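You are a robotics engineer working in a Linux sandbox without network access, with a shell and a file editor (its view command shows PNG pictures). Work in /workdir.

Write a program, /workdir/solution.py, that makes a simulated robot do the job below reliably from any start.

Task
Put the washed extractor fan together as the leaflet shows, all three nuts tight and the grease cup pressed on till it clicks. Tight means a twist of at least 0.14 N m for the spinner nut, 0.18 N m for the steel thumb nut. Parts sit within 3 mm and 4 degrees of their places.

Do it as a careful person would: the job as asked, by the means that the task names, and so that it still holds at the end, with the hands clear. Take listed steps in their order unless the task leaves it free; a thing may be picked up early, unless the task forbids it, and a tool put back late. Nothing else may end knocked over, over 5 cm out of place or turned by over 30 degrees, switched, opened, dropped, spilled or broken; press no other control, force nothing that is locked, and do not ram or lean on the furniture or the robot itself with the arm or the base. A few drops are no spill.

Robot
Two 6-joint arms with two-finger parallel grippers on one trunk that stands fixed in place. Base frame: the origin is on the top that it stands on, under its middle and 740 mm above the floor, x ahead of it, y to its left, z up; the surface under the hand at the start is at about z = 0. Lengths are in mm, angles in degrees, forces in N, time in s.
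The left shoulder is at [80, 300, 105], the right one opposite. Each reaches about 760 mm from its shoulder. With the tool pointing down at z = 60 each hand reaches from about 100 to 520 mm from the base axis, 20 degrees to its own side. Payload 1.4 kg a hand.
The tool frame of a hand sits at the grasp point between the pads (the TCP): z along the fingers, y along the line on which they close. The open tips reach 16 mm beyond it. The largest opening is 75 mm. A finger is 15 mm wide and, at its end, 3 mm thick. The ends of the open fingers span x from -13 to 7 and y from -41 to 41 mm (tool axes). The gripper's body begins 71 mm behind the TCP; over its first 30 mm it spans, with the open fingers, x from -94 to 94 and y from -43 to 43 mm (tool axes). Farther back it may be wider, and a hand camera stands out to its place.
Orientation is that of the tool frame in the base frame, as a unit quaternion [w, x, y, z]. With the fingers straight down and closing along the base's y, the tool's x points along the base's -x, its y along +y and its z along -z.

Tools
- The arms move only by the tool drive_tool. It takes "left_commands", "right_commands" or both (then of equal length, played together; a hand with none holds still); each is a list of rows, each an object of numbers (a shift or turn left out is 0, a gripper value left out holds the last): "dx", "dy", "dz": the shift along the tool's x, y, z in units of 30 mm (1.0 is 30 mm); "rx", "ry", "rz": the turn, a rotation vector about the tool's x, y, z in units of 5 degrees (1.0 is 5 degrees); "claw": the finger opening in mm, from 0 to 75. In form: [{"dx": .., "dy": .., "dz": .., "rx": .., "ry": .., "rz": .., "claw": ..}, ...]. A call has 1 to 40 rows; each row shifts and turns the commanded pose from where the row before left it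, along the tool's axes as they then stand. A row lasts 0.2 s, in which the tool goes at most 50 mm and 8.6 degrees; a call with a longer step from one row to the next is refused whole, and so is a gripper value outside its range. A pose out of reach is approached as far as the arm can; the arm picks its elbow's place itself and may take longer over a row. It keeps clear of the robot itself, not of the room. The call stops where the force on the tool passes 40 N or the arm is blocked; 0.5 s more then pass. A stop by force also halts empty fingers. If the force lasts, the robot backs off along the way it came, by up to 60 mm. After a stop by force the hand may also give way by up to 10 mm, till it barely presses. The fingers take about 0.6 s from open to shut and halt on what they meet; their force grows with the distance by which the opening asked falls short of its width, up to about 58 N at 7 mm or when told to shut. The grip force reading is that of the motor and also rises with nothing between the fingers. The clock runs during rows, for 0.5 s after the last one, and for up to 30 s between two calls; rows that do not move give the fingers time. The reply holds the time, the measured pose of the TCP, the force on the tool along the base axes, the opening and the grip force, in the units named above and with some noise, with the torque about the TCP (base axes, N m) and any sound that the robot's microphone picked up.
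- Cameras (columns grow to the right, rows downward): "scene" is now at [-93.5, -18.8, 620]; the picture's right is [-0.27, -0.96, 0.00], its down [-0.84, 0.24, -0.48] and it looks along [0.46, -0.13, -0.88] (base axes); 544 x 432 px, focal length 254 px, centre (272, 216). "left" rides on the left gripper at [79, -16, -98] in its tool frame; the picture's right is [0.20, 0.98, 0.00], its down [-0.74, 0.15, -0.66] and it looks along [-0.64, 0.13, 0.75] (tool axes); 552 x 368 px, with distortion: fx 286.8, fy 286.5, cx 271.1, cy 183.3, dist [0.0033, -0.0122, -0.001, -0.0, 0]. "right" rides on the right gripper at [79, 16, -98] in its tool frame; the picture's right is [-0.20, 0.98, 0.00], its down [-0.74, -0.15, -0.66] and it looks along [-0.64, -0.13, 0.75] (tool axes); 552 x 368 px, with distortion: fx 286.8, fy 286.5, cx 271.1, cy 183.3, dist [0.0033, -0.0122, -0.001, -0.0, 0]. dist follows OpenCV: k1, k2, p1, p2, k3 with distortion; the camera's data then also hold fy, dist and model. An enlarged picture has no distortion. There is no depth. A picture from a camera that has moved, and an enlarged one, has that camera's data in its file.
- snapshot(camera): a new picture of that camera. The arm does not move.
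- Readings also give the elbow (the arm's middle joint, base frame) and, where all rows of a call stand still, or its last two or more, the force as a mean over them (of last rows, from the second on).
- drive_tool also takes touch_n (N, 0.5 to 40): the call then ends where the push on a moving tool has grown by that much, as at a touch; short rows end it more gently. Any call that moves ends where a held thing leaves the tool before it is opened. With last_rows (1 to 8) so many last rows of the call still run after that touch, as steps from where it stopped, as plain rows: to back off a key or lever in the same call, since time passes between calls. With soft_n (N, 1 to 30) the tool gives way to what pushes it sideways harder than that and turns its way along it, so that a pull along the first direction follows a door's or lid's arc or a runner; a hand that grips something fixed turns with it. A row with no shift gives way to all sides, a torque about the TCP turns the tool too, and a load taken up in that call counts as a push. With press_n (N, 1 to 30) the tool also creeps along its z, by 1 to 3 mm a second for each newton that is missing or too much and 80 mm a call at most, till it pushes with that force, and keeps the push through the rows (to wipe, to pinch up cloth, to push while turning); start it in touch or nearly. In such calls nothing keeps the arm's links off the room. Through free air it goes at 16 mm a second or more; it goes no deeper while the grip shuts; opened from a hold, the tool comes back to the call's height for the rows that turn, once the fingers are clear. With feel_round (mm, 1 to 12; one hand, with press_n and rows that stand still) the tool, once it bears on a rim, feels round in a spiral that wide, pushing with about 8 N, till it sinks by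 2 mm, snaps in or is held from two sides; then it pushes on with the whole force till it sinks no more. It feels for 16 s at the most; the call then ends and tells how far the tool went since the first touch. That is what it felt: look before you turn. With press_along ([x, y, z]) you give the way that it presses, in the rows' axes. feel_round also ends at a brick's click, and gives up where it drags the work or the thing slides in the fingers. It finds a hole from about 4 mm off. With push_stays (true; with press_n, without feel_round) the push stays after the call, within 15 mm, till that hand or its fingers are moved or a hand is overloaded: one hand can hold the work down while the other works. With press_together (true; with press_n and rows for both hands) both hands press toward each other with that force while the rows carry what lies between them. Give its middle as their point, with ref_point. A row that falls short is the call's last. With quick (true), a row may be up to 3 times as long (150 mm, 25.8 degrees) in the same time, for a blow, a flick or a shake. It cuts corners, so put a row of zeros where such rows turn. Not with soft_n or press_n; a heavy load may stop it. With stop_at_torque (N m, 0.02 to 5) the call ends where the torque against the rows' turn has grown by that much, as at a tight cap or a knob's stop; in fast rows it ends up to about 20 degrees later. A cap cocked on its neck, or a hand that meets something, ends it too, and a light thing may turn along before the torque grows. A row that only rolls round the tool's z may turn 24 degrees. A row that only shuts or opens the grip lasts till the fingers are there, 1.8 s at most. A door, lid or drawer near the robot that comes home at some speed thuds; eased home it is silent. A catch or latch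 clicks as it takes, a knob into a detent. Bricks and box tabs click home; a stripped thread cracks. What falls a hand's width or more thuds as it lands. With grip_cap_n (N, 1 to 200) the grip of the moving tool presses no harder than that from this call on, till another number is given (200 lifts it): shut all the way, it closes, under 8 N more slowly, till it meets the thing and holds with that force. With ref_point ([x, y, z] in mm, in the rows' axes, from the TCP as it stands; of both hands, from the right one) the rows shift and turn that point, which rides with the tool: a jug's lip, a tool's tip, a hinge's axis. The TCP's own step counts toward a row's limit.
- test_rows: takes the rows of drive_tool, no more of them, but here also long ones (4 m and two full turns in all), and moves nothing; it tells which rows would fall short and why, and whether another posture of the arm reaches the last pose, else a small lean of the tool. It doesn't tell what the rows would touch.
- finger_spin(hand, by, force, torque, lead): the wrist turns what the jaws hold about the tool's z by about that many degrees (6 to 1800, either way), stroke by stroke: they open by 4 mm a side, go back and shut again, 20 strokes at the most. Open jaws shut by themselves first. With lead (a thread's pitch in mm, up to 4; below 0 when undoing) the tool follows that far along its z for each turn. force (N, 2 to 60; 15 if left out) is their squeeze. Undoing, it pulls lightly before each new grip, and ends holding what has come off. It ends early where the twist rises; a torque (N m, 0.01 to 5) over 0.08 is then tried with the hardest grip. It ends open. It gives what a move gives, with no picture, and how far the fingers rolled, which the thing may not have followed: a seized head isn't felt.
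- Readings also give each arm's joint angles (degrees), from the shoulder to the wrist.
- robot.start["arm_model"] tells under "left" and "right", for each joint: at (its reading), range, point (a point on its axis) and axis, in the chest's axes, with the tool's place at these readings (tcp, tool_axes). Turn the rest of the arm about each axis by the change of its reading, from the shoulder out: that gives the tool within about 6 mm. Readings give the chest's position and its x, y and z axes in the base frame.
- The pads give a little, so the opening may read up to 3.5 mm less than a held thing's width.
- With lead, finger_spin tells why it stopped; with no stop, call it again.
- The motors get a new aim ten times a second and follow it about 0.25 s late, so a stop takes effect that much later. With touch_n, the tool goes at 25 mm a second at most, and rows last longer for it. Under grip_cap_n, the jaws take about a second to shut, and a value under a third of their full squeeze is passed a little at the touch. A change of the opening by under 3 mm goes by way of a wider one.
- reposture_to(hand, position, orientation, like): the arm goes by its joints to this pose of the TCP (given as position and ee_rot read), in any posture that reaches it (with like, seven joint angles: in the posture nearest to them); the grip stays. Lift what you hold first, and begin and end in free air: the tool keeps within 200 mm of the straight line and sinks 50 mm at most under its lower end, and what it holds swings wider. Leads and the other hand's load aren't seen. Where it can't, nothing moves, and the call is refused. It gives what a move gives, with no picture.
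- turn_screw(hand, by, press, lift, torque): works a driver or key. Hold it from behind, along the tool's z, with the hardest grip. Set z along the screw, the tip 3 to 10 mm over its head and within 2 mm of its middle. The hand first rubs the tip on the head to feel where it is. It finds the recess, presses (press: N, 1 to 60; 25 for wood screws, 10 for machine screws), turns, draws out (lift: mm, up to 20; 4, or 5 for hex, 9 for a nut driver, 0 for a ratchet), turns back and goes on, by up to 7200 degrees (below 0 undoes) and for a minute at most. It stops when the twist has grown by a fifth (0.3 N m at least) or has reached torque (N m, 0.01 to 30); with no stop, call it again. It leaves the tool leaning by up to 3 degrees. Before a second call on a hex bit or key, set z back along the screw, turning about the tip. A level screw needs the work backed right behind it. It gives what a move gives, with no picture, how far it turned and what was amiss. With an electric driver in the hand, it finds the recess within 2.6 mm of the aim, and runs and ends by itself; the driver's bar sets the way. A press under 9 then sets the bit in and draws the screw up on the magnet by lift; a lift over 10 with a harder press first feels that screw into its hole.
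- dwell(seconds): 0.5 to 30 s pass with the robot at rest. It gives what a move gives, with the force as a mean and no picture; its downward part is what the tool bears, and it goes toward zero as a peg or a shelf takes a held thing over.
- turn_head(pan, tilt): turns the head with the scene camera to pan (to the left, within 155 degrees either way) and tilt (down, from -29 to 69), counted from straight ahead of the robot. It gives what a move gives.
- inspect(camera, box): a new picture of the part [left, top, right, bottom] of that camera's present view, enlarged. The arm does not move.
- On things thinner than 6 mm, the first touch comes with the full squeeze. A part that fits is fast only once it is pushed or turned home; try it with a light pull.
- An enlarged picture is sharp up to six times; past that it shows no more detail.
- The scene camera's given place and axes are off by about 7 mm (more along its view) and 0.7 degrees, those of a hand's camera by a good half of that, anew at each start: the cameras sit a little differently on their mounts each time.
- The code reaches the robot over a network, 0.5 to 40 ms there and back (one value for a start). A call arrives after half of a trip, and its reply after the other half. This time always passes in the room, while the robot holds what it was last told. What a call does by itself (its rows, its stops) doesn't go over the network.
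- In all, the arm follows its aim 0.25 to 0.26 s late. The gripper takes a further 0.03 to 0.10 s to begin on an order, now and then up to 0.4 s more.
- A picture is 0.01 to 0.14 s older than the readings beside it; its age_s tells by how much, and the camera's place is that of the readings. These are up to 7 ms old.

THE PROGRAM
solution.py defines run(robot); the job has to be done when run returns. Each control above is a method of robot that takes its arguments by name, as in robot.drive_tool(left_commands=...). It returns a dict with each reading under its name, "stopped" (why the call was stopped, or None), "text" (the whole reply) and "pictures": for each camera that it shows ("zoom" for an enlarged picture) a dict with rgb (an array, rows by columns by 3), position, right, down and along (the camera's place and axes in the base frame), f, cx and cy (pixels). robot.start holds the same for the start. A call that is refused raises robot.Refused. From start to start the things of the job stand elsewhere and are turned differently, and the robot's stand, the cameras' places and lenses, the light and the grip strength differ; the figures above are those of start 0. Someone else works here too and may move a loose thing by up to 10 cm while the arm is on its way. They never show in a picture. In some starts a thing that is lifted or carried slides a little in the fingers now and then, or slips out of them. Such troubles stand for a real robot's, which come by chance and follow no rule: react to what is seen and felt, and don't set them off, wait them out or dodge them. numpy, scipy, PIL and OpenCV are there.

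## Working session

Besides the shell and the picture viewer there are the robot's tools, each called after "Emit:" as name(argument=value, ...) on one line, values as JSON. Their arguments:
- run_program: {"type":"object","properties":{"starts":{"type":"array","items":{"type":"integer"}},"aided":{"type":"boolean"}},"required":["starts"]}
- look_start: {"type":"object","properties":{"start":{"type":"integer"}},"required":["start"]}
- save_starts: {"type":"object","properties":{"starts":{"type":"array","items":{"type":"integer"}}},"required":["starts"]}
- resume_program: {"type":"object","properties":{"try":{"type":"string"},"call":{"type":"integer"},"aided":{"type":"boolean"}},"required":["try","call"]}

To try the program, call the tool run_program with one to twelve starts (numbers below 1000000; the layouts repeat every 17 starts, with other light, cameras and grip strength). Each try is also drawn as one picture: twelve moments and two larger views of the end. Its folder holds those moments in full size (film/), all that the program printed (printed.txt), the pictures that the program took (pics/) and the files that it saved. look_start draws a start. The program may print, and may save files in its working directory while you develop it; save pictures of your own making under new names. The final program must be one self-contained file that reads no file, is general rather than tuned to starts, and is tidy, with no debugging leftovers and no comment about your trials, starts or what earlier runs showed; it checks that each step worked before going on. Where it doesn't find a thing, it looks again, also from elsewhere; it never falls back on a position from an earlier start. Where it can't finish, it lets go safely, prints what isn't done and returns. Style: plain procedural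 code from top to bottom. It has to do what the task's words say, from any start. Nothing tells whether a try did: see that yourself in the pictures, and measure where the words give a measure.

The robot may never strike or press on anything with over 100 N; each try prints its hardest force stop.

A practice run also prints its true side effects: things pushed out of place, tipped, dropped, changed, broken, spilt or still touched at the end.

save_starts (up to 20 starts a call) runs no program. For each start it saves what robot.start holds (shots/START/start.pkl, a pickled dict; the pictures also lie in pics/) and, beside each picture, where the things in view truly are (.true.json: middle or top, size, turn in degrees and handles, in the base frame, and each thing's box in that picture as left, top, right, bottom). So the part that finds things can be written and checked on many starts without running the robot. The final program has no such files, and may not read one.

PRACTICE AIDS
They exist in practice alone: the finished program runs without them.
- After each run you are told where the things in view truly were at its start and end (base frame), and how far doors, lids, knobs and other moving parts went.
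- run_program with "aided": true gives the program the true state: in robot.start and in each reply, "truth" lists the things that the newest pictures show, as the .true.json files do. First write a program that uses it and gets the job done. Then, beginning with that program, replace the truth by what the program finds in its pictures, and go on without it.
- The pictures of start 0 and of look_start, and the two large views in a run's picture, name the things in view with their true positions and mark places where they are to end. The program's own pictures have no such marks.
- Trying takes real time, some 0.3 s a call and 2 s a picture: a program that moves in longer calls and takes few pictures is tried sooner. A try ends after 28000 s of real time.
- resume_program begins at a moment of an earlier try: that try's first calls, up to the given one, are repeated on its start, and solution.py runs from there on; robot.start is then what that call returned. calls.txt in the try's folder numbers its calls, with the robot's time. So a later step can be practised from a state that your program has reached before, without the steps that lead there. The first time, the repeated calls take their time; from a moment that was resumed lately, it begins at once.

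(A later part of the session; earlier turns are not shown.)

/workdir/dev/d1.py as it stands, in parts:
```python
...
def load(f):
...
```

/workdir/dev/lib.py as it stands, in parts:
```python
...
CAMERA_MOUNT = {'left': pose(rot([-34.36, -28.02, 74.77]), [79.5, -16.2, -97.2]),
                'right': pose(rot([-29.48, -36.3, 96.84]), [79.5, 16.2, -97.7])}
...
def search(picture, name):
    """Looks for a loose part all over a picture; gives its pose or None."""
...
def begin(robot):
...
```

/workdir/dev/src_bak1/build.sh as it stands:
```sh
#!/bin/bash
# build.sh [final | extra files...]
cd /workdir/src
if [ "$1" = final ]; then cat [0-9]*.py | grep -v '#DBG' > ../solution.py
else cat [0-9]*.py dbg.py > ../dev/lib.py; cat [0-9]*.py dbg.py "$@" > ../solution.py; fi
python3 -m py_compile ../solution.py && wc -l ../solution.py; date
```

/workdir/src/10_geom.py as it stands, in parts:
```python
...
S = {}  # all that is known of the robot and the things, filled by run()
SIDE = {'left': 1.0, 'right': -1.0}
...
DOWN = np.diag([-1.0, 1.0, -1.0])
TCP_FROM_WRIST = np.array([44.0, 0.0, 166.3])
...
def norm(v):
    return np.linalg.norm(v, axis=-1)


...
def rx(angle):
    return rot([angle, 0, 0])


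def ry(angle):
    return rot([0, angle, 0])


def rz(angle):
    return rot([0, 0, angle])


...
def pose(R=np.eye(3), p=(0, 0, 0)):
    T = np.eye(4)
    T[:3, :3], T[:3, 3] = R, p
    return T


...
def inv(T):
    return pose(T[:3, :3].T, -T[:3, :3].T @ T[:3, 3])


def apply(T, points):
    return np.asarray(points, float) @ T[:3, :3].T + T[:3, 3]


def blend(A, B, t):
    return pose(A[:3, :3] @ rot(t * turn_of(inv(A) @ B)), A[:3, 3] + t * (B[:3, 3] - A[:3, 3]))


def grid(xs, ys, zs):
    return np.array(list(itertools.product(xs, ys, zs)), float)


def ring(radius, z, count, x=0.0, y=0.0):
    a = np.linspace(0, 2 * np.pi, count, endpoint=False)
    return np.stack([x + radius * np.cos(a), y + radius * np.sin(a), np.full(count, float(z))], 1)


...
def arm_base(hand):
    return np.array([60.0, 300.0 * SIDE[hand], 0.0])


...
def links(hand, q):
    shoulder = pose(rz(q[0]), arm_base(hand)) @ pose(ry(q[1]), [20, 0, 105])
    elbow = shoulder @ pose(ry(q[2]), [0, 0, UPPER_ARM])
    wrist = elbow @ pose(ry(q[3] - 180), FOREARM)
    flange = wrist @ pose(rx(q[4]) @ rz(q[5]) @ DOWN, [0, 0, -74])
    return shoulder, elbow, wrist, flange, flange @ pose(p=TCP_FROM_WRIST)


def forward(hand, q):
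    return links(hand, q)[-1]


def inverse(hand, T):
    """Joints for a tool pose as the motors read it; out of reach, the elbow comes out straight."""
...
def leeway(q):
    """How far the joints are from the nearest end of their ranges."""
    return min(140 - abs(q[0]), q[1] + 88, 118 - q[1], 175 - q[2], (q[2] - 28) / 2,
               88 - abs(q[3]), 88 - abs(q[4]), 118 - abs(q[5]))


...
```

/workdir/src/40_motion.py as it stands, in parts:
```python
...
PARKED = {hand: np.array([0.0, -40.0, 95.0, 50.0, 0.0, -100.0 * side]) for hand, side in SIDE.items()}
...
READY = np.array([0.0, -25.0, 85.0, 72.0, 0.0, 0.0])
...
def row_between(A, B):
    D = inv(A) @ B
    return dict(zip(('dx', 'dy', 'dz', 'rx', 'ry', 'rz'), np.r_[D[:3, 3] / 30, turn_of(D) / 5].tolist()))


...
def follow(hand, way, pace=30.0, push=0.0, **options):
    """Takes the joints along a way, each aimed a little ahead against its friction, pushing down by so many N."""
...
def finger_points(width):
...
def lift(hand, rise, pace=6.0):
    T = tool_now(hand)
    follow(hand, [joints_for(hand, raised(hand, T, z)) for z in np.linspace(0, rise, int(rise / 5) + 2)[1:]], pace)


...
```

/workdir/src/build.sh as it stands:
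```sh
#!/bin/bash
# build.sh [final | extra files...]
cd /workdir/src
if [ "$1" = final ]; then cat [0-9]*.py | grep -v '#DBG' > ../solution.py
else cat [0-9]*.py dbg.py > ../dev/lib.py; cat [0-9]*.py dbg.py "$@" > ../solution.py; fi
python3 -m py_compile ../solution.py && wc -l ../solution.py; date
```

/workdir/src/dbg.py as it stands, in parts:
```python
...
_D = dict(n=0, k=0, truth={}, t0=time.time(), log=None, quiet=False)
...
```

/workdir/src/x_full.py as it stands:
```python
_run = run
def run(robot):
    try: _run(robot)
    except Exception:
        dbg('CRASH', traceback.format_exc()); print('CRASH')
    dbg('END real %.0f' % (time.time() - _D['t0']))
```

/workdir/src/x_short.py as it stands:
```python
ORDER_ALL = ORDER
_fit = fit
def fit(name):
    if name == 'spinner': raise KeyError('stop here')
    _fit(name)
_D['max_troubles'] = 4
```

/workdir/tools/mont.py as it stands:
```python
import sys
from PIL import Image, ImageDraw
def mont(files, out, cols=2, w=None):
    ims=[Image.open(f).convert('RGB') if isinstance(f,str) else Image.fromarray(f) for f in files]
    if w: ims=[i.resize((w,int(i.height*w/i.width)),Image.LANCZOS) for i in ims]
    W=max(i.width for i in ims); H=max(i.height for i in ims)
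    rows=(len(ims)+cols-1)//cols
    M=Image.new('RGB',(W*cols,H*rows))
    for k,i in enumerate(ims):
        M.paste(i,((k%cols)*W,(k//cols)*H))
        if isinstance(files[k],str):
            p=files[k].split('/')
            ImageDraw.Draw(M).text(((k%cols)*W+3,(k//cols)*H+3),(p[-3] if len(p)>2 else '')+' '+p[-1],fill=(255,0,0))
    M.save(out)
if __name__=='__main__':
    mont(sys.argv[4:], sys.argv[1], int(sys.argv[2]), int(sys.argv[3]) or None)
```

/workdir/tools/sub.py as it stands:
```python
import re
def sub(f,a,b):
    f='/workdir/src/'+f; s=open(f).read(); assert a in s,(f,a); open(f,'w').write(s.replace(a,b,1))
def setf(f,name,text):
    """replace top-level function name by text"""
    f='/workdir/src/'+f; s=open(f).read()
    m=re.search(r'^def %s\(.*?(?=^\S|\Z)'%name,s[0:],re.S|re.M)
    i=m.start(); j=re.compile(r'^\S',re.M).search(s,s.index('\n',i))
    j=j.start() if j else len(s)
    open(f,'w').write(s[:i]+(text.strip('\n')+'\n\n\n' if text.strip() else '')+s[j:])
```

Emit:
run_program(starts=[9,10,11,12,14,15,16,17,18,23,30], aided=true)

```text
start 9: the program ran to its end; ended at 249 s after 221 calls; force stops 0; side effects: none; picture: runs/017_start9/film.png
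truly, at the start (base frame, mm): fan motor plate middle [386.0, 228.0, 68.0], turned -174.0 degrees; shaft spacer middle [129.0, 71.0, 5.0], turned 117.0 degrees; fan wheel middle [171.0, 452.0, 23.0], turned 171.0 degrees; fan cowl middle [502.0, 593.0, 51.0], turned -127.0 degrees; wire guard middle [418.0, -131.0, 18.0], turned -16.0 degrees; spinner nut middle [144.0, 186.0, 10.0], turned -15.0 degrees; steel thumb nut middle [223.0, -46.0, 16.0], turned -32.0 degrees; steel thumb nut middle [217.0, -121.0, 16.0], turned -46.0 degrees; grease cup middle [467.0, 425.0, 24.0], turned 13.0 degrees; blue prep board middle [338.0, 212.0, 4.0], turned -90.0 degrees; fan leaflet middle [630.0, 236.0, 133.0], turned -89.0 degrees; orange t-shirt middle [284.0, -642.0, 10.0], its own corners (two of the hem, then the upper outer ends) [[492.0, -809.0, 2.0], [489.0, -501.0, 14.0], [261.0, -527.0, 12.0], [259.0, -774.0, 4.0]], the middle of its top edge [83.0, -627.0, 13.0], 63% lying open
truly, at the end (base frame, mm): fan motor plate middle [386.0, 228.0, 68.0], turned -174.0 degrees; fan wheel middle [389.0, 232.0, 70.0], turned 60.0 degrees; fan cowl middle [502.0, 593.0, 51.0], turned -127.0 degrees; wire guard middle [418.0, -131.0, 18.0], turned -16.0 degrees; spinner nut middle [144.0, 186.0, 10.0], turned -15.0 degrees; steel thumb nut middle [223.0, -46.0, 16.0], turned -32.0 degrees; steel thumb nut middle [217.0, -121.0, 16.0], turned -46.0 degrees; grease cup middle [467.0, 425.0, 24.0], turned 13.0 degrees; blue prep board middle [338.0, 212.0, 4.0], turned -90.0 degrees; fan leaflet middle [630.0, 236.0, 133.0], turned -89.0 degrees
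Fitted: spacer.
Fitted: wheel.
CRASH

start 10: the program ran to its end; ended at 273 s after 251 calls; force stops 0; side effects: none; picture: runs/017_start10/film.png
truly, at the start (base frame, mm): fan motor plate middle [375.0, 206.0, 68.0], turned 179.0 degrees; shaft spacer middle [237.0, -160.0, 13.0], turned 132.0 degrees; fan wheel middle [218.0, 417.0, 24.0], turned 23.0 degrees; fan cowl middle [486.0, 587.0, 53.0], turned 78.0 degrees; wire guard middle [449.0, -159.0, 18.0], turned -4.0 degrees; spinner nut middle [34.0, -85.0, 10.0], turned -91.0 degrees; steel thumb nut middle [294.0, 49.0, 16.0], turned 112.0 degrees; steel thumb nut middle [220.0, 116.0, 16.0], turned -127.0 degrees; grease cup middle [470.0, 415.0, 24.0], turned -163.0 degrees; blue prep board middle [345.0, 215.0, 4.0], turned -89.0 degrees; fan leaflet middle [624.0, 212.0, 133.0], turned -90.0 degrees; orange t-shirt middle [284.0, -642.0, 10.0], its own corners (two of the hem, then the upper outer ends) [[492.0, -809.0, 2.0], [489.0, -501.0, 14.0], [261.0, -527.0, 12.0], [259.0, -774.0, 4.0]], the middle of its top edge [83.0, -627.0, 13.0], 63% lying open
truly, at the end (base frame, mm): fan motor plate middle [375.0, 206.0, 68.0], turned 179.0 degrees; shaft spacer middle [375.0, 206.0, 49.0], turned -124.0 degrees; fan wheel middle [378.0, 203.0, 70.0], turned -31.0 degrees; fan cowl middle [486.0, 587.0, 53.0], turned 78.0 degrees; wire guard middle [449.0, -159.0, 18.0], turned -4.0 degrees; spinner nut middle [34.0, -85.0, 10.0], turned -91.0 degrees; steel thumb nut middle [294.0, 49.0, 16.0], turned 112.0 degrees; steel thumb nut middle [220.0, 116.0, 16.0], turned -127.0 degrees; grease cup middle [470.0, 415.0, 24.0], turned -163.0 degrees; blue prep board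 middle [345.0, 215.0, 4.0], turned -89.0 degrees; fan leaflet middle [624.0, 212.0, 133.0], turned -90.0 degrees
Mishap: the spacer is not where it was.
Fitted: spacer.
Fitted: wheel.
CRASH

start 11: the program ran to its end; ended at 246 s after 220 calls; force stops 0; side effects: none; picture: runs/017_start11/film.png
truly, at the start (base frame, mm): fan motor plate middle [338.0, 62.0, 68.0], turned -90.0 degrees; shaft spacer middle [202.0, -190.0, 13.0], turned -54.0 degrees; fan wheel middle [228.0, 349.0, 24.0], turned -88.0 degrees; fan cowl middle [462.0, 497.0, 50.0], turned 28.0 degrees; wire guard middle [424.0, -337.0, 18.0], turned 168.0 degrees; spinner nut middle [171.0, -15.0, 16.0], turned -54.0 degrees; steel thumb nut middle [193.0, -135.0, 16.0], turned -15.0 degrees; steel thumb nut middle [235.0, -353.0, 16.0], turned -170.0 degrees; grease cup middle [440.0, 296.0, 24.0], turned 135.0 degrees; blue prep board middle [338.0, 62.0, 4.0], turned -90.0 degrees; fan leaflet middle [621.0, 101.0, 133.0], turned -91.0 degrees
truly, at the end (base frame, mm): fan motor plate middle [338.0, 62.0, 68.0], turned -90.0 degrees; fan wheel middle [334.0, 64.0, 70.0], turned 166.0 degrees; fan cowl middle [462.0, 497.0, 50.0], turned 28.0 degrees; wire guard middle [424.0, -337.0, 18.0], turned 168.0 degrees; spinner nut middle [171.0, -15.0, 16.0], turned -54.0 degrees; steel thumb nut middle [193.0, -135.0, 16.0], turned -15.0 degrees; steel thumb nut middle [235.0, -353.0, 16.0], turned -170.0 degrees; grease cup middle [440.0, 296.0, 24.0], turned 135.0 degrees; blue prep board middle [338.0, 62.0, 4.0], turned -90.0 degrees; fan leaflet middle [621.0, 101.0, 133.0], turned -91.0 degrees
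Fitted: spacer.
Fitted: wheel.
CRASH

start 12: the program ran to its end; ended at 245 s after 223 calls; force stops 0; side effects: none; picture: runs/017_start12/film.png
truly, at the start (base frame, mm): fan motor plate middle [274.0, 200.0, 68.0], turned 20.0 degrees; shaft spacer middle [188.0, -96.0, 13.0], turned 2.0 degrees; fan wheel middle [174.0, 483.0, 24.0], turned -135.0 degrees; fan cowl middle [415.0, 525.0, 53.0], turned 97.0 degrees; wire guard middle [410.0, -196.0, 18.0], turned -7.0 degrees; spinner nut middle [179.0, -163.0, 18.0], turned -114.0 degrees; steel thumb nut middle [261.0, -224.0, 16.0], turned 102.0 degrees; steel thumb nut middle [288.0, -59.0, 16.0], turned -47.0 degrees; grease cup middle [408.0, 375.0, 24.0], turned 3.0 degrees; blue prep board middle [325.0, 201.0, 4.0], turned -89.0 degrees; fan leaflet middle [619.0, 168.0, 133.0], turned -91.0 degrees; orange t-shirt middle [284.0, -642.0, 10.0], its own corners (two of the hem, then the upper outer ends) [[492.0, -809.0, 2.0], [489.0, -501.0, 14.0], [261.0, -527.0, 12.0], [259.0, -774.0, 4.0]], the middle of its top edge [83.0, -627.0, 13.0], 63% lying open
truly, at the end (base frame, mm): fan motor plate middle [274.0, 200.0, 68.0], turned 20.0 degrees; fan wheel middle [271.0, 204.0, 70.0], turned 136.0 degrees; fan cowl middle [415.0, 525.0, 53.0], turned 97.0 degrees; wire guard middle [410.0, -196.0, 18.0], turned -7.0 degrees; spinner nut middle [179.0, -163.0, 18.0], turned -114.0 degrees; steel thumb nut middle [261.0, -224.0, 16.0], turned 102.0 degrees; steel thumb nut middle [288.0, -59.0, 16.0], turned -47.0 degrees; grease cup middle [408.0, 375.0, 24.0], turned 3.0 degrees; blue prep board middle [325.0, 201.0, 4.0], turned -89.0 degrees; fan leaflet middle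 [619.0, 168.0, 133.0], turned -91.0 degrees
Fitted: spacer.
Fitted: wheel.
CRASH

start 14: the program ran to its end; ended at 252 s after 229 calls; force stops 0; side effects: none; picture: runs/017_start14/film.png
truly, at the start (base frame, mm): fan motor plate middle [300.0, -198.0, 68.0], turned 159.0 degrees; shaft spacer middle [120.0, -532.0, 5.0], turned -36.0 degrees; fan wheel middle [188.0, 68.0, 24.0], turned 63.0 degrees; fan cowl middle [488.0, 188.0, 52.0], turned -110.0 degrees; wire guard middle [400.0, -593.0, 18.0], turned -97.0 degrees; spinner nut middle [261.0, -518.0, 18.0], turned 4.0 degrees; steel thumb nut middle [494.0, -426.0, 16.0], turned 57.0 degrees; steel thumb nut middle [142.0, -451.0, 8.0], turned 17.0 degrees; grease cup middle [481.0, 38.0, 24.0], turned 92.0 degrees; blue prep board middle [338.0, -188.0, 4.0], turned -90.0 degrees
truly, at the end (base frame, mm): fan motor plate middle [300.0, -198.0, 68.0], turned 159.0 degrees; fan wheel middle [305.0, -198.0, 70.0], turned 10.0 degrees; fan cowl middle [488.0, 188.0, 52.0], turned -110.0 degrees; wire guard middle [400.0, -593.0, 18.0], turned -97.0 degrees; spinner nut middle [261.0, -518.0, 18.0], turned 4.0 degrees; steel thumb nut middle [494.0, -426.0, 16.0], turned 57.0 degrees; grease cup middle [481.0, 38.0, 24.0], turned 92.0 degrees; blue prep board middle [338.0, -188.0, 4.0], turned -90.0 degrees; fan leaflet middle [629.0, -195.0, 133.0], turned -90.0 degrees
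Fitted: spacer.
Fitted: wheel.
CRASH

start 15: the program ran to its end; ended at 237 s after 224 calls; force stops 0; side effects: none; picture: runs/017_start15/film.png
truly, at the start (base frame, mm): fan motor plate middle [338.0, 112.0, 68.0], turned -90.0 degrees; shaft spacer middle [143.0, 98.0, 5.0], turned -7.0 degrees; fan wheel middle [280.0, 327.0, 24.0], turned -90.0 degrees; fan cowl middle [499.0, 488.0, 52.0], turned -94.0 degrees; wire guard middle [382.0, -271.0, 18.0], turned -72.0 degrees; spinner nut middle [414.0, -61.0, 18.0], turned 13.0 degrees; steel thumb nut middle [169.0, -229.0, 11.0], turned 155.0 degrees; steel thumb nut middle [161.0, 42.0, 11.0], turned 90.0 degrees; grease cup middle [451.0, 320.0, 24.0], turned 174.0 degrees; blue prep board middle [338.0, 112.0, 4.0], turned -90.0 degrees; fan leaflet middle [614.0, 102.0, 133.0], turned -90.0 degrees
truly, at the end (base frame, mm): fan motor plate middle [338.0, 112.0, 68.0], turned -90.0 degrees; shaft spacer middle [338.0, 112.0, 49.0], turned 43.0 degrees; fan wheel middle [334.0, 110.0, 70.0], turned -134.0 degrees; fan cowl middle [499.0, 488.0, 52.0], turned -94.0 degrees; wire guard middle [382.0, -271.0, 18.0], turned -72.0 degrees; spinner nut middle [414.0, -61.0, 18.0], turned 13.0 degrees; steel thumb nut middle [169.0, -229.0, 11.0], turned 155.0 degrees; steel thumb nut middle [161.0, 42.0, 11.0], turned 90.0 degrees; grease cup middle [451.0, 320.0, 24.0], turned 174.0 degrees; blue prep board middle [338.0, 112.0, 4.0], turned -90.0 degrees; fan leaflet middle [614.0, 102.0, 133.0], turned -90.0 degrees
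Fitted: spacer.
Fitted: wheel.
CRASH

start 16: the program ran to its end; ended at 220 s after 213 calls; force stops 0; side effects: none; picture: runs/017_start16/film.png
truly, at the start (base frame, mm): fan motor plate middle [359.0, 126.0, 68.0], turned -73.0 degrees; shaft spacer middle [182.0, 258.0, 13.0], turned -76.0 degrees; fan wheel middle [205.0, 440.0, 24.0], turned 143.0 degrees; fan cowl middle [450.0, 499.0, 53.0], turned 28.0 degrees; wire guard middle [396.0, -157.0, 18.0], turned -90.0 degrees; spinner nut middle [227.0, -158.0, 18.0], turned -166.0 degrees; steel thumb nut middle [177.0, 84.0, 16.0], turned -135.0 degrees; steel thumb nut middle [269.0, -267.0, 16.0], turned -118.0 degrees; grease cup middle [386.0, 309.0, 24.0], turned -88.0 degrees; blue prep board middle [335.0, 143.0, 4.0], turned -90.0 degrees; fan leaflet middle [622.0, 98.0, 133.0], turned -89.0 degrees
truly, at the end (base frame, mm): fan motor plate middle [359.0, 126.0, 68.0], turned -73.0 degrees; shaft spacer middle [182.0, 258.0, 13.0], turned -76.0 degrees; fan wheel middle [205.0, 440.0, 24.0], turned 143.0 degrees; fan cowl middle [450.0, 499.0, 53.0], turned 28.0 degrees; wire guard middle [396.0, -157.0, 18.0], turned -90.0 degrees; spinner nut middle [227.0, -158.0, 18.0], turned -166.0 degrees; steel thumb nut middle [177.0, 84.0, 16.0], turned -135.0 degrees; steel thumb nut middle [269.0, -267.0, 16.0], turned -118.0 degrees; grease cup middle [386.0, 309.0, 24.0], turned -88.0 degrees; blue prep board middle [335.0, 143.0, 4.0], turned -90.0 degrees
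Mishap: the left arm fell short.
Mishap: the left arm fell short.
Mishap: the left arm fell short.
Mishap: the left arm fell short.
CRASH

start 17: the program ran to its end; ended at 262 s after 243 calls; force stops 0; side effects: none; picture: runs/017_start17/film.png
truly, at the start (base frame, mm): fan motor plate middle [253.0, -139.0, 68.0], turned 16.0 degrees; shaft spacer middle [96.0, -488.0, 5.0], turned 136.0 degrees; fan wheel middle [180.0, 127.0, 24.0], turned 88.0 degrees; fan cowl middle [434.0, 204.0, 53.0], turned -112.0 degrees; wire guard middle [348.0, -438.0, 18.0], turned -90.0 degrees; spinner nut middle [176.0, -495.0, 18.0], turned 157.0 degrees; steel thumb nut middle [10.0, -494.0, 8.0], turned 10.0 degrees; steel thumb nut middle [230.0, -523.0, 16.0], turned 17.0 degrees; grease cup middle [250.0, 250.0, 24.0], turned -53.0 degrees; fan leaflet middle [573.0, -193.0, 133.0], turned -88.0 degrees; blue prep board middle [288.0, -138.0, 4.0], turned -90.0 degrees
truly, at the end (base frame, mm): fan motor plate middle [253.0, -139.0, 68.0], turned 16.0 degrees; fan wheel middle [257.0, -136.0, 70.0], turned 47.0 degrees; fan cowl middle [434.0, 204.0, 53.0], turned -112.0 degrees; wire guard middle [348.0, -438.0, 18.0], turned -90.0 degrees; steel thumb nut middle [10.0, -494.0, 8.0], turned 10.0 degrees; grease cup middle [250.0, 250.0, 24.0], turned -53.0 degrees; blue prep board middle [288.0, -138.0, 4.0], turned -90.0 degrees; fan leaflet middle [573.0, -193.0, 133.0], turned -88.0 degrees
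Fitted: spacer.
Fitted: wheel.
CRASH

start 18: the program ran to its end; ended at 271 s after 255 calls; force stops 0; side effects: none; picture: runs/017_start18/film.png
truly, at the start (base frame, mm): fan motor plate middle [236.0, 86.0, 68.0], turned 125.0 degrees; shaft spacer middle [489.0, -44.0, 13.0], turned 13.0 degrees; fan wheel middle [295.0, 505.0, 24.0], turned 171.0 degrees; fan cowl middle [478.0, 481.0, 53.0], turned 1.0 degrees; wire guard middle [389.0, -281.0, 18.0], turned -2.0 degrees; spinner nut middle [430.0, 7.0, 18.0], turned 13.0 degrees; steel thumb nut middle [120.0, -179.0, 8.0], turned 39.0 degrees; steel thumb nut middle [248.0, -319.0, 16.0], turned -80.0 degrees; grease cup middle [427.0, 274.0, 24.0], turned 91.0 degrees; blue prep board middle [338.0, 112.0, 4.0], turned -90.0 degrees; fan leaflet middle [627.0, 129.0, 133.0], turned -92.0 degrees
truly, at the end (base frame, mm): fan motor plate middle [236.0, 86.0, 68.0], turned 125.0 degrees; fan wheel middle [236.0, 90.0, 70.0], turned 99.0 degrees; fan cowl middle [478.0, 481.0, 53.0], turned 1.0 degrees; wire guard middle [389.0, -281.0, 18.0], turned -2.0 degrees; spinner nut middle [430.0, 7.0, 18.0], turned 13.0 degrees; steel thumb nut middle [120.0, -179.0, 8.0], turned 39.0 degrees; steel thumb nut middle [248.0, -319.0, 16.0], turned -80.0 degrees; grease cup middle [427.0, 274.0, 24.0], turned 91.0 degrees; blue prep board middle [338.0, 112.0, 4.0], turned -90.0 degrees; fan leaflet middle [627.0, 129.0, 133.0], turned -92.0 degrees
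Fitted: spacer.
Mishap: the wheel is not where it was.
Fitted: wheel.
CRASH

start 23: the program ran to its end; ended at 265 s after 243 calls; force stops 0; side effects: none; picture: runs/017_start23/film.png
truly, at the start (base frame, mm): fan motor plate middle [338.0, -188.0, 68.0], turned -90.0 degrees; shaft spacer middle [483.0, -275.0, 13.0], turned 25.0 degrees; fan wheel middle [360.0, 30.0, 24.0], turned -21.0 degrees; fan cowl middle [466.0, 248.0, 50.0], turned -141.0 degrees; wire guard middle [389.0, -540.0, 18.0], turned 104.0 degrees; spinner nut middle [194.0, -334.0, 18.0], turned 174.0 degrees; steel thumb nut middle [291.0, -374.0, 16.0], turned -60.0 degrees; steel thumb nut middle [66.0, -473.0, 8.0], turned 12.0 degrees; grease cup middle [182.0, -125.0, 24.0], turned -53.0 degrees; blue prep board middle [338.0, -188.0, 4.0], turned -90.0 degrees; fan leaflet middle [628.0, -170.0, 133.0], turned -92.0 degrees
truly, at the end (base frame, mm): fan motor plate middle [338.0, -188.0, 68.0], turned -90.0 degrees; fan wheel middle [340.0, -191.0, 70.0], turned -42.0 degrees; fan cowl middle [466.0, 248.0, 50.0], turned -141.0 degrees; wire guard middle [389.0, -540.0, 18.0], turned 104.0 degrees; spinner nut middle [194.0, -334.0, 18.0], turned 174.0 degrees; steel thumb nut middle [291.0, -374.0, 16.0], turned -60.0 degrees; steel thumb nut middle [66.0, -473.0, 8.0], turned 12.0 degrees; grease cup middle [182.0, -125.0, 24.0], turned -53.0 degrees; blue prep board middle [338.0, -188.0, 4.0], turned -90.0 degrees; fan leaflet middle [628.0, -170.0, 133.0], turned -92.0 degrees
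Fitted: spacer.
Fitted: wheel.
CRASH

start 30: the program ran to its end; ended at 166 s after 178 calls; force stops 0; side effects: none; picture: runs/017_start30/film.png
truly, at the start (base frame, mm): fan motor plate middle [344.0, -179.0, 68.0], turned -90.0 degrees; shaft spacer middle [175.0, -329.0, 10.0], turned 173.0 degrees; fan wheel middle [273.0, 39.0, 24.0], turned -90.0 degrees; fan cowl middle [440.0, 261.0, 51.0], turned -103.0 degrees; wire guard middle [402.0, -479.0, 18.0], turned -90.0 degrees; spinner nut middle [182.0, -602.0, 18.0], turned -73.0 degrees; steel thumb nut middle [126.0, -453.0, 8.0], turned -7.0 degrees; grease cup middle [194.0, -71.0, 24.0], turned -79.0 degrees; blue prep board middle [344.0, -179.0, 4.0], turned -90.0 degrees; fan leaflet middle [629.0, -132.0, 133.0], turned -90.0 degrees
truly, at the end (base frame, mm): fan motor plate middle [344.0, -179.0, 68.0], turned -90.0 degrees; shaft spacer middle [175.0, -329.0, 10.0], turned 173.0 degrees; fan wheel middle [273.0, 39.0, 24.0], turned -90.0 degrees; fan cowl middle [440.0, 261.0, 51.0], turned -103.0 degrees; wire guard middle [402.0, -479.0, 18.0], turned -90.0 degrees; spinner nut middle [182.0, -602.0, 18.0], turned -73.0 degrees; steel thumb nut middle [126.0, -453.0, 8.0], turned -7.0 degrees; steel thumb nut middle [259.0, -417.0, 16.0], turned -60.0 degrees; grease cup middle [194.0, -71.0, 24.0], turned -79.0 degrees
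Mishap: no hand can take the spacer.
Mishap: no hand can take the spacer.
Mishap: no hand can take the spacer.
Mishap: no hand can take the spacer.
CRASH
```

```bash
cd /workdir/runs; grep -v -e '  try' 017_start16/log.txt | sed -n '18,40p' | cut -c1-420; grep -h END 017*/log.txt | tr '\n' ' '; grep -e locate -e TROUBLE 017_start30/log.txt | head -2 | cut -c1-250
```

```text
[135 146s] plan spacer left 3.22 P[185.86 269.52  26.82] z[0.025, -0.173, -0.985] h100.1
[138 155s] sight spacer (0.93 1.00 0.92 P[186.66 265.91   8.41] z[0.002, -0.014, 1.0] h-0.0) (((182.00 258.00 13.00) -76.00 0))
[139 156s]    ! drive_tool None (left hand out of reach, approached as far as the arm can: row 2 (row 2: the arm would meet the robot's body; short by 5.0 mm and 0.0 degrees))
[139 156s] TROUBLE RuntimeError('the left arm fell short') fit:1876 > fit:1701 > fetch:1692 > pick:1385 > glide:670 > follow:661 > drive:648
[141 156s] SAVE trouble real 562
[159 167s] locate spacer (0.93 1.00 0.94 P[186.33 266.24   8.06] z[0.006, 0.003, 1.0] h-0.0) (((182.00 258.00 13.00) -76.00 0))
[159 167s] plan spacer left 3.22 P[185.86 269.51  26.82] z[0.025, -0.174, -0.985] h100.1
[162 176s] sight spacer (0.96 1.00 0.94 P[186.45 265.86   8.81] z[0.005, -0.018, 1.0] h-0.0) (((182.00 258.00 13.00) -76.00 0))
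[163 178s]    ! drive_tool None (left hand out of reach, approached as far as the arm can: row 2 (row 2: the arm would meet the robot's body; short by 9.0 mm and 0.0 degrees))
[163 178s] TROUBLE RuntimeError('the left arm fell short') fit:1876 > fit:1701 > fetch:1692 > pick:1385 > glide:670 > follow:661 > drive:648
[165 178s] SAVE trouble real 609
[183 188s] locate spacer (0.93 1.00 0.93 P[186.34 266.26   8.04] z[0.006, 0.001, 1.0] h-0.0) (((182.00 258.00 13.00) -76.00 0))
[183 188s] plan spacer left 3.22 P[185.87 269.51  26.8 ] z[0.025, -0.172, -0.985] h100.1
[186 197s] sight spacer (0.97 1.00 0.88 P[186.76 265.59   9.06] z[0.011, -0.019, 1.0] h0.0) (((182.00 258.00 13.00) -76.00 0))
[187 199s]    ! drive_tool None (left hand out of reach, approached as far as the arm can: row 1 (row 1: the arm would meet the robot's body; short by 4.0 mm and 0.0 degrees))
[187 199s] TROUBLE RuntimeError('the left arm fell short') fit:1876 > fit:1701 > fetch:1692 > pick:1385 > glide:670 > follow:661 > drive:648
[189 199s] SAVE trouble real 655
[207 209s] locate spacer (0.93 1.00 0.93 P[186.32 266.25   8.06] z[0.006, 0.002, 1.0] h-0.0) (((182.00 258.00 13.00) -76.00 0))
[207 209s] plan spacer left 3.22 P[185.86 269.51  26.83] z[0.024, -0.173, -0.985] h100.1
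[210 218s] sight spacer (0.94 1.00 0.95 P[186.58 265.54   8.96] z[0.009, -0.014, 1.0] h0.0) (((182.00 258.00 13.00) -76.00 0))
[211 220s]    ! drive_tool None (left hand out of reach, approached as far as the arm can: row 1 (row 1: the arm would meet the robot's body; short by 3.0 mm and 0.0 degrees))
[211 220s] TROUBLE RuntimeError('the left arm fell short') fit:1876 > fit:1701 > fetch:1692 > pick:1385 > glide:670 > follow:661 > drive:648
[213 220s] SAVE trouble real 701
[251 273s] END real 820 [220 246s] END real 796 [223 245s] END real 787 [229 251s] END real 784 [224 237s] END real 770 [213 220s] END real 701 [243 262s] END real 819 [255 270s] END real 844 [243 264s] END real 800 [178 147s] END real 622 [221 248s] END real 789 [135 147s] locate spacer (0.88 1.00 0.86 P[ 176.06 -332.02    4.78] z[-0.447, -0.027, 0.894] h-0.0) (((175.00 -329.00 10.00) 173.00 26))
[135 147s] TROUBLE RuntimeError('no hand can take the spacer') fit:1876 > fit:1701 > fetch:1694 > move_nearer:1473
```

```bash
cd /workdir/runs; grep -v -e '  try' 017_start18/log.txt | sed -n '/calibrated/,$p' | cut -c1-215 | head -48
```

```text
[121 136s] SAVE calibrated real 542
[135 148s] locate spacer (0.93 1.00 0.96 P[492.89 -45.53   7.38] z[-0.002, -0.017, 1.0] h-0.0) (((489.00 -44.00 13.00) 13.00 0))
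[135 148s] plan spacer left 2.59 P[487.32 -41.22  26.4 ] z[0.325, -0.256, -0.91] h139.6
[138 157s] sight spacer (0.96 1.00 1.04 P[491.95 -44.35  11.61] z[-0.017, -0.003, 1.0] h-0.0) (((489.00 -44.00 13.00) 13.00 0))
[140 159s] sight spacer (0.96 1.00 0.95 P[491.45 -43.99  12.4 ] z[-0.017, 0.004, 1.0] h-0.0) (((489.00 -44.00 13.00) 13.00 0))
[142 162s]    settle 1 [-0.66  0.19 -0.59]
[142 162s] grasp spacer [-0.81  0.29 -0.28] (2.20 -1.60 1.20) [-39.52  52.81  49.93  51.43   0.79   0.2 ]
[145 164s] hold spacer [-0.19 -0.02 -0.21  0.13  0.03 -0.08] 0.91 (55.94 55.94 45.20 47.72) 22.80 (((488.00 -43.00 35.00) 13.00 0))
[145 164s] SAVE fetched spacer real 605
[147 171s] hold spacer [-0.03 -0.01  0.03 -0.01 -0.12  0.02] 0.93 (53.41 53.41 16.50 14.98) 22.80 (((236.00 86.00 128.00) 48.00 1))
[152 174s] measure spacer [ 0.16  0.08  0.14  0.19  0.13  0.12 -0.19 -0.01  0.08  0.11  1.09 -0.05] ((0.97 0.69) (0.84 0.34) (0.84 0.66) (0.93 0.67) (0.81 0.32) (0.89 0.58))
[152 174s]    at P[-0.46 -0.17 65.01] z[-0.007, -0.02, 1.0] h-90.0 F [0.5 0.  0.3] M [-0.01  0.03 -0.02] w 22.80 T (((236.00 86.00 114.00) 48.00 1)) (((236.00 86.00 68.00) 125.00 0))
[153 177s]    settle 0 [ 0.08 -0.24 -1.1 ]
[157 177s] measure spacer [-0.18  0.09  0.46  0.13  0.22  0.1  -0.    0.02 -0.02 -0.02  0.11 -0.01] ((0.98 0.69) (0.75 0.28) (0.86 0.66) (0.94 0.67) (0.79 0.28) (0.88 0.56))
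[157 177s]    at P[ 0.13 -0.32 58.75] z[-0.005, -0.005, 1.0] h-89.9 F [ 0.2 -0.5  0.6] M [0.01 0.   0.  ] w 22.80 T (((236.00 86.00 108.00) 49.00 1)) (((236.00 86.00 68.00) 125.00 0))
[159 179s]    settle 2 [-0.11 -0.12 -0.11]
[159 179s]    at P[ 0.04 -0.16 56.31] z[-0.016, -0.005, 1.0] h-90.0 F [-0.8  0.7  0.3] M [ 0.   -0.01 -0.01] w 22.80 T (((236.00 86.00 106.00) 48.00 1)) (((236.00 86.00 68.00) 125.00 0))
[160 180s]    at P[ 0.35  0.06 48.73] z[-0.044, -0.006, 0.999] h-90.0 F [ 0.6  0.8 -0.2] M [0.02 0.04 0.01] w 22.80 T (((236.00 86.00 98.00) 48.00 2)) (((236.00 86.00 68.00) 125.00 0))
[161 181s]    at P[-0.33 -0.43 45.88] z[-0.007, -0.003, 1.0] h-90.0 F [-0.2 -0.3  1.5] M [-0.02  0.01 -0.04] w 22.80 T (((237.00 86.00 95.00) 49.00 1)) (((236.00 86.00 68.00) 125.00 0))
[164 186s]    at P[-0.46  0.28 -0.14] z[-0.0, -0.004, 1.0] h-89.9 F [ 0.5 -0.5  4.1] M [0.02 0.11 0.04] w 22.80 T (((236.00 86.00 49.00) 48.00 1)) (((236.00 86.00 68.00) 125.00 0))
[164 186s] SAVE on spacer real 656
[171 189s] measure spacer [-0.32  0.57 -0.01  0.1   0.22  0.01  0.23  0.03  0.07  0.22  0.19  0.  ] ((0.93 0.56) (0.68 0.36) (0.95 0.57) (0.88 0.69) (0.94 0.34) (0.89 0.53))
[171 189s]    at P[-0.43  0.05 -0.07] z[-0.004, -0.007, 1.0] h-89.9 F [ 0.   1.3 -1.2] M [-0.04 -0.04 -0.02] w 35.70 T (((236.00 86.00 49.00) 49.00 0)) (((236.00 86.00 68.00) 125.00 0))
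[171 189s] SAVE placed spacer real 666
[171 189s] SAVE done spacer real 666
[185 196s] locate wheel (0.93 1.00 0.41 P[302.82 503.47   9.47] z[-0.008, -0.004, 1.0] h26.8) (((295.00 505.00 24.00) 171.00 0))
[185 196s] plan wheel left 3.32 P[299.89 501.38  47.2 ] z[0.147, 0.108, -0.983] h-143.1
[188 204s] sight wheel (0.94 0.95 0.42 P[301.64 507.18  13.13] z[-0.01, -0.023, 1.0] h26.9) (((294.00 502.00 24.00) 171.00 0))
[190 207s] sight wheel (0.08 0.89 -0.25 P[304.74 517.37  11.34] z[0.025, -0.036, 0.999] h9.8) (((272.00 420.00 24.00) 177.00 0))
[190 207s] TROUBLE RuntimeError('the wheel is not where it was') fit:1876 > fit:1701 > fetch:1692 > pick:1379 > sight:1342
[192 207s] SAVE trouble real 709
[208 217s] found wheel P[280.64 419.8    8.43] z[-0.007, -0.002, 1.0] h32.5 (((272.00 420.00 24.00) 177.00 0))
[209 217s] locate wheel (0.94 1.00 0.46 P[280.03 419.04   9.26] z[-0.007, -0.002, 1.0] h32.5) (((272.00 420.00 24.00) 177.00 0))
[209 217s] plan wheel left 3.32 P[276.72 417.71  47.  ] z[0.168, 0.069, -0.983] h-157.5
[212 229s] sight wheel (0.91 0.93 0.43 P[279.04 422.01  11.33] z[-0.008, -0.019, 1.0] h32.5) (((272.00 420.00 24.00) 177.00 0))
[214 232s] sight wheel (0.88 0.93 0.43 P[280.06 422.15  11.81] z[-0.009, -0.024, 1.0] h32.5) (((272.00 420.00 24.00) 177.00 0))
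[219 237s]    settle 4 [0.4  0.41 0.2 ]
[219 237s] grasp wheel [ 0.56 -0.23  0.09] (-0.30 0.10 -0.70) [ 27.78  -3.27 125.22  47.69   1.59  -5.2 ]
[222 240s] hold wheel [ 0.56 -0.28 -0.39 -0.06  0.1  -0.16] 0.86 (195.72 195.72 170.46 170.35) 38.80 (((271.00 420.00 42.00) 177.00 1))
[222 240s] SAVE fetched wheel real 773
[224 247s] hold wheel [-0.02 -0.05  0.08 -0.19 -0.15  0.05] 0.86 (166.05 166.05 144.57 144.30) 38.80 (((235.00 89.00 140.00) 100.00 0))
[229 251s] measure wheel [-0.01 -1.16 -0.38  0.04  0.11  0.2   0.02 -0.07 -0.09  0.01  0.05  0.07] ((0.85 0.81) (0.88 0.19) (0.91 0.80) (0.87 0.19) (0.90 0.60) (0.91 0.54))
[229 251s]    at P[-0.43  1.89 53.49] z[-0.007, -0.002, 1.0] h-170.0 F [ 1.1 -1.3  0.6] M [ 0.    0.04 -0.05] w 38.80 T (((235.00 89.00 123.00) 99.00 1)) (((236.00 86.00 68.00) 125.00 0))
[230 252s]    settle 0 [0.01 1.05 0.71]
[234 252s] measure wheel [ 0.    0.32  0.18  0.12  0.15  0.06 -0.04 -0.03  0.04 -0.07 -0.11 -0.16] ((0.86 0.80) (0.90 0.22) (0.92 0.80) (0.89 0.22) (0.92 0.59) (0.92 0.53))
[234 252s]    at P[-0.89  0.38 47.09] z[-0.007, 0.001, 1.0] h-170.1 F [ 0.1 -0.5 -0.3] M [0.01 0.03 0.02] w 38.80 T (((236.00 90.00 117.00) 99.00 1)) (((236.00 86.00 68.00) 125.00 0))
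[243 260s]    settle 9 [ 0.2  -0.14  0.29]
[243 260s]    at P[ 0.23  0.08 45.91] z[-0.014, 0.001, 1.0] h-170.2 F [-0.2 -0.2 -1.4] M [0.   0.01 0.02] w 38.80 T (((236.00 91.00 116.00) 99.00 1)) (((236.00 86.00 68.00) 125.00 0))
```

```bash
cd /workdir/src; cat > x_t5.py <<'E'
def run(robot):
    begin(robot)
    for hand in SIDE:
        lift(hand, 130, 25); follow(hand, [READY, PARKED[hand]], 40); S['parked'][hand] = True
    hand='left'
    follow(hand,[READY],40)
    A=forward(hand,S['aim'][hand]); rng=np.random.default_rng(1); out=[]
    while len(out)<420:
        pole=len(out)>=340
        sw=rng.uniform(-70,70) if not pole else rng.uniform(-120,-80)
        R=rz(sw)@ry(-rng.uniform(-40,35))@rx(rng.uniform(-25,25))@rz(rng.uniform(-115,115))@DOWN
        z=rng.uniform(18,150)
        if pole:
            y=rng.uniform(-60,160); B=pose(rz(25)@R,[220,y,z]); C=pose(R,[-10,y,z])
        else:
            f=R@TCP_FROM_WRIST; f[2]=0
            B=pose(R,arm_base(hand)+f+rz(sw)@[280,0,z]); C=pose(R,arm_base(hand)+f+rz(sw)@[70,0,z])
        if leeway(inverse(hand,B))<3: continue
        rows=[row_between(A,B)]+[row_between(blend(B,C,k/35),blend(B,C,(k+1)/35)) for k in range(35)]
        try: r=robot.test_rows(left_commands=rows)
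        except Exception as e: out.append((B,C,str(e))); continue
        out.append((B,C,r['text']))
        if len(out)%20==0: pickle.dump(out,open('tr.pkl','wb'))
        if time.time()-_D['t0']>400: break
    pickle.dump(out,open('tr.pkl','wb')); print(len(out), out[0][2][-900:])
E
./build.sh x_t5.py
```

```text
1896 ../solution.py
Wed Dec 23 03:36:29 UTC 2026
```

Emit:
run_program(starts=[16], aided=true)

```text
start 16: the program ran to its end; ended at 32 s after 427 calls; force stops 0; side effects: none; picture: runs/018_start16/film.png
truly, at the start (base frame, mm): fan motor plate middle [359.0, 126.0, 68.0], turned -73.0 degrees; shaft spacer middle [182.0, 258.0, 13.0], turned -76.0 degrees; fan wheel middle [205.0, 440.0, 24.0], turned 143.0 degrees; fan cowl middle [450.0, 499.0, 53.0], turned 28.0 degrees; wire guard middle [396.0, -157.0, 18.0], turned -90.0 degrees; spinner nut middle [227.0, -158.0, 18.0], turned -166.0 degrees; steel thumb nut middle [177.0, 84.0, 16.0], turned -135.0 degrees; steel thumb nut middle [269.0, -267.0, 16.0], turned -118.0 degrees; grease cup middle [386.0, 309.0, 24.0], turned -88.0 degrees; blue prep board middle [335.0, 143.0, 4.0], turned -90.0 degrees; fan leaflet middle [622.0, 98.0, 133.0], turned -89.0 degrees
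truly, at the end (base frame, mm): fan motor plate middle [359.0, 126.0, 68.0], turned -73.0 degrees; shaft spacer middle [182.0, 258.0, 13.0], turned -76.0 degrees; fan wheel middle [205.0, 440.0, 24.0], turned 143.0 degrees; fan cowl middle [450.0, 499.0, 53.0], turned 28.0 degrees; wire guard middle [396.0, -157.0, 18.0], turned -90.0 degrees; spinner nut middle [227.0, -158.0, 18.0], turned -166.0 degrees; steel thumb nut middle [177.0, 84.0, 16.0], turned -135.0 degrees; steel thumb nut middle [269.0, -267.0, 16.0], turned -118.0 degrees; grease cup middle [386.0, 309.0, 24.0], turned -88.0 degrees; blue prep board middle [335.0, 143.0, 4.0], turned -90.0 degrees
420 every row is in reach
```

```bash
cd /workdir/dev; cat > s1.py <<'E'
from devtools import *
import collections
out=pickle.load(open('../runs/018_start16/tr.pkl','rb'))
c=collections.Counter(re.sub(r'[-\d.,]+','#',t)[:170].replace('# ','') for _,_,t in out)
for k,v in c.most_common(8): print(v,k)
print([t for _,_,t in out if 'body' in t][0][:900])
E
python3 s1.py
```

```text
48 every row is in reach
40 left hand would fall short: row (row #: the arm would meet the robot's body; short by mm and degrees; no clear posture reaches the last pose from here)
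24 left hand would fall short: row (row #: the arm would meet the robot's body; short by mm and degrees; no clear posture reaches the last pose f
23 left hand would fall short: row (row #: the arm would meet the robot's body; short by mm and degrees; no clear posture reaches the last pose from here; it does with
19 left hand would fall short: row (row #: the arm would meet the robot's body; short by mm and degrees; no clear posture reaches the last pose
18 left hand would fall short: row (row #: the arm would meet the robot's body; short by mm and degrees; no clear posture reaches the last pose fro
18 left hand would fall short: row (row #: the arm would meet the robot's body; short by mm and degrees; no clear posture reaches the las
17 left hand would fall short: row (row #: the arm would meet the robot's body; short by mm and degrees; no clear posture reaches the l
left hand would fall short: row 22, 23, 24, 25, 26, 27, 28, 29, 30, 31, 32, 33, 34, 35, 36 (row 22: the arm would meet the robot's body; short by 4.0 mm and 0.0 degrees; no clear posture reaches the last pose from here; it does with the tool turned by [20.0, 21.0, 4.0] degrees about the base axes)
```

```bash
cd /workdir/dev; cat > s2.py <<'E'
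from devtools import *
from scipy.optimize import least_squares
out=pickle.load(open('../runs/018_start16/tr.pkl','rb'))
bd=[];ok=[];pole=[];oth=set()
for i,(B,C,t) in enumerate(out):
    m=re.search(r"\(row (\d+): ([^;]*); short by ([\d.]+) mm",t)
    if not m:
        if i<340: ok.append(C)
        continue
    k=int(m[1])
    if 'body' not in m[2]: oth.add(m[2][:60]); continue
    if k<2: continue
    T=blend(B,C,(k-1.5)/35)
    (bd if i<340 else pole).append(T)
print(len(bd),len(ok),len(pole),oth)
h='left'
parts=dict(rail=grid(np.linspace(-94,6,11),np.linspace(-45,45,10),(-66,-84)),motor=np.vstack([ring(32,z,16,-44) for z in range(-84,-201,-20)]),
  fing=finger_points(75),cam=apply(CAMERA_MOUNT[h],grid((-11,11),(-11,11),(-3,-28))))
def seg(P,a,b):
    t=np.clip((P-a)@(b-a)/((b-a)@(b-a)),0,1); return norm(P-a-t[:,None]*(b-a))
def feats(T):
    q=inverse(h,T); L=links(h,q); r={}
    for n,P in parts.items():
        W=apply(T,P)
        r[n+'B']=seg(W,arm_base(h),arm_base(h)+[0,0,60]).min()
        r[n+'S']=seg(W,apply(L[0],[0,-20,0]),apply(L[0],[0,20,0])).min()
        r[n+'U']=seg(W,L[0][:3,3],L[1][:3,3]).min()
    return r
F=[feats(T) for T in bd]; G=[feats(T) for T in ok]
for k in F[0]: print(k,np.percentile([f[k] for f in F],[0,2,10,25,50]).round(), np.min([g[k] for g in G]).round())
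keys=list(F[0]); X=np.array([[f[k] for k in keys] for f in F])
r0=np.percentile(X,3,axis=0).clip(0,70)
print(np.percentile((X-r0).min(1),[0,10,50,75,90,95,100]))
for n,P in parts.items(): print('pole',n,np.percentile([norm(apply(T,P)[:,:2]).min() for T in pole],[0,10,25,50,75,100]).round())
print(np.percentile([min(norm(apply(T,P)[:,:2]).min() for P in parts.values()) for T in pole],[0,10,25,50,75,90,100]).round())
E
python3 s2.py
```

```text
270 41 70 {'joint 6 at its end (1 is at the shoulder)', 'joint 4 at its end (1 is at the shoulder)', 'joint 4, 6 at its end (1 is at the shoulder)'}
railB [ 62.  71.  86.  98. 109.] 72.0
railS [39. 43. 54. 59. 68.] 48.0
railU [40. 47. 57. 62. 68.] 56.0
motorB [ 86.  99. 111. 127. 140.] 87.0
motorS [46. 58. 77. 86. 99.] 46.0
motorU [46. 59. 78. 87. 98.] 46.0
fingB [41. 50. 61. 71. 81.] 71.0
fingS [31. 32. 38. 42. 48.] 35.0
fingU [41. 42. 44. 46. 51.] 44.0
camB [ 64.  78.  92. 118. 157.] 95.0
camS [ 33.  35.  46.  71. 113.] 56.0
camU [ 27.  30.  38.  55. 113.] 31.0
[-17.73  -2.44   3.33   7.09  14.03  22.86  46.42]
pole rail [  1.   4.  14.  35.  55. 114.]
pole motor [  3.   9.  28.  51.  77. 151.]
pole fing [  1.  10.  24.  39.  53. 125.]
pole cam [  6.  53.  99. 158. 183. 282.]
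[  1.   3.   7.  19.  34.  50. 112.]
```

```bash
cd /workdir/dev; cat >> s2.py <<'E'
print('----')
free=list(ok)
for i,(B,C,t) in enumerate(out[:340]):
    m=re.search(r"\(row (\d+): ([^;]*); short by ([\d.]+) mm",t)
    if m and 'body' in m[2] and int(m[1])>4: free.append(blend(B,C,(int(m[1])-3)/35))
def prep(Ts):
    L=[links(h,inverse(h,T)) for T in Ts]
    return np.array([inv(pose(p=arm_base(h)))@T for T in Ts]),np.array([inv(pose(rz(inverse(h,T)[0]),arm_base(h)))@T for T in Ts]),np.array([inv(l[0])@T for l,T in zip(L,Ts)])
PB=prep(bd);PF=prep(free)
def model(x,P):
    # hand: spheres along segments (mirrored in y)
    pts=[];rad=[]
    for s in x[:28].reshape(4,7):
        for t in np.linspace(0,1,5):
            p=s[:3]+t*(s[3:6]-s[:3])
            pts+=[p,p*[1,-1,1]]; rad+=[s[6]]*2
    pts.append(np.array([85,-17,-105.])); rad.append(x[28])
    pts=np.array(pts);rad=np.array(rad)
    W=[pts@M[:,:3,:3].transpose(0,2,1)+M[:,None,:3,3] for M in P]
    def sg(W,a,b):
        a=np.array(a,float);b=np.array(b,float);t=np.clip((W-a)@(b-a)/((b-a)@(b-a)+1e-6),0,1); return norm(W-a-t[...,None]*(b-a))-rad
    y=x[29:]
    d=np.hstack([sg(W[0],[0,0,0],[0,0,y[0]])-y[1], sg(W[1],[y[2],-y[3],y[4]],[y[2],y[3],y[4]])-y[5], sg(W[2],[y[6],0,y[7]],[y[8],0,264])-35])
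    return d
x0=np.array([0,40,10,0,50,-50,10, -10,40,0,-60,50,-60,10, -85,0,-75,-85,40,-75,12, 0,35,-75,-44,0,-150,15, 5, 60,35,20,15,105,35,0,0,0],float)
best=None
for seed in range(4):
    x=x0+np.random.default_rng(seed).normal(size=len(x0))*4*(seed>0)
    for k in (4,1.5):
        sm=lambda d: -k*np.log(np.exp(-d/k).sum(1)+1e-99)
        r=least_squares(lambda x: np.r_[sm(model(x,PB)),np.minimum(sm(model(x,PF)),0),(x-x0)*0.05],x,loss='soft_l1',f_scale=3,max_nfev=40); x=r.x
    if best is None or r.cost<best[0]: best=(r.cost,x)
x=best[1]; d=model(x,PB)
print(best[0],np.percentile(d.min(1),[0,5,25,50,75,90,95,100]).round(1)); print(x[:28].reshape(4,7).round(),x[28:].round())
print(np.bincount(d.argmin(1)//41), np.bincount(d.argmin(1)%41//10))
for i in np.argsort(-d.min(1))[:8]: print(d.min(1)[i].round(),inverse(h,bd[i]).round(),bd[i][:3,3].round())
E
python3 s2.py | sed -n '/----/,$p'
```

```text
----
1369.1626131281116 [-8.1 -3.6 -1.2  0.5  2.3  5.1  7.4 43.7]
[[   5.   37.   12.    3.   61.  -66.    8.]
 [  50.  137.   14.  -68.  129. -106.  -28.]
 [ -80.   40.  -59.  -34.   24.  -36.   31.]
 [ -19.   43.  -66.  -12. -144. -346.   23.]] [ 23. 112.  34.  10.  14. 112.  37.   5.  -7. -40.]
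[ 24  35 211] [107  45  43  14  61]
44.0 [ 43.  -0. 130.  72.  17.  49.] [140. 399.  45.]
25.0 [-59. -24. 152.  22.  23.  -3.] [229. 146.  25.]
24.0 [ 41.  -9. 135.  70.  12. -30.] [108. 416.  57.]
22.0 [ 43. -31. 152.  48.  14. -66.] [113. 460.  32.]
22.0 [-53.  -7. 136.  65. -20.  23.] [ 76. 155.  52.]
19.0 [-47. -53. 157.  48. -17.  59.] [100. 134.  59.]
18.0 [-53.  -6. 132.  75.  -5.  26.] [ 96. 199.  65.]
15.0 [-41.   2. 129.  79.  -4.   4.] [122. 224.  68.]
```

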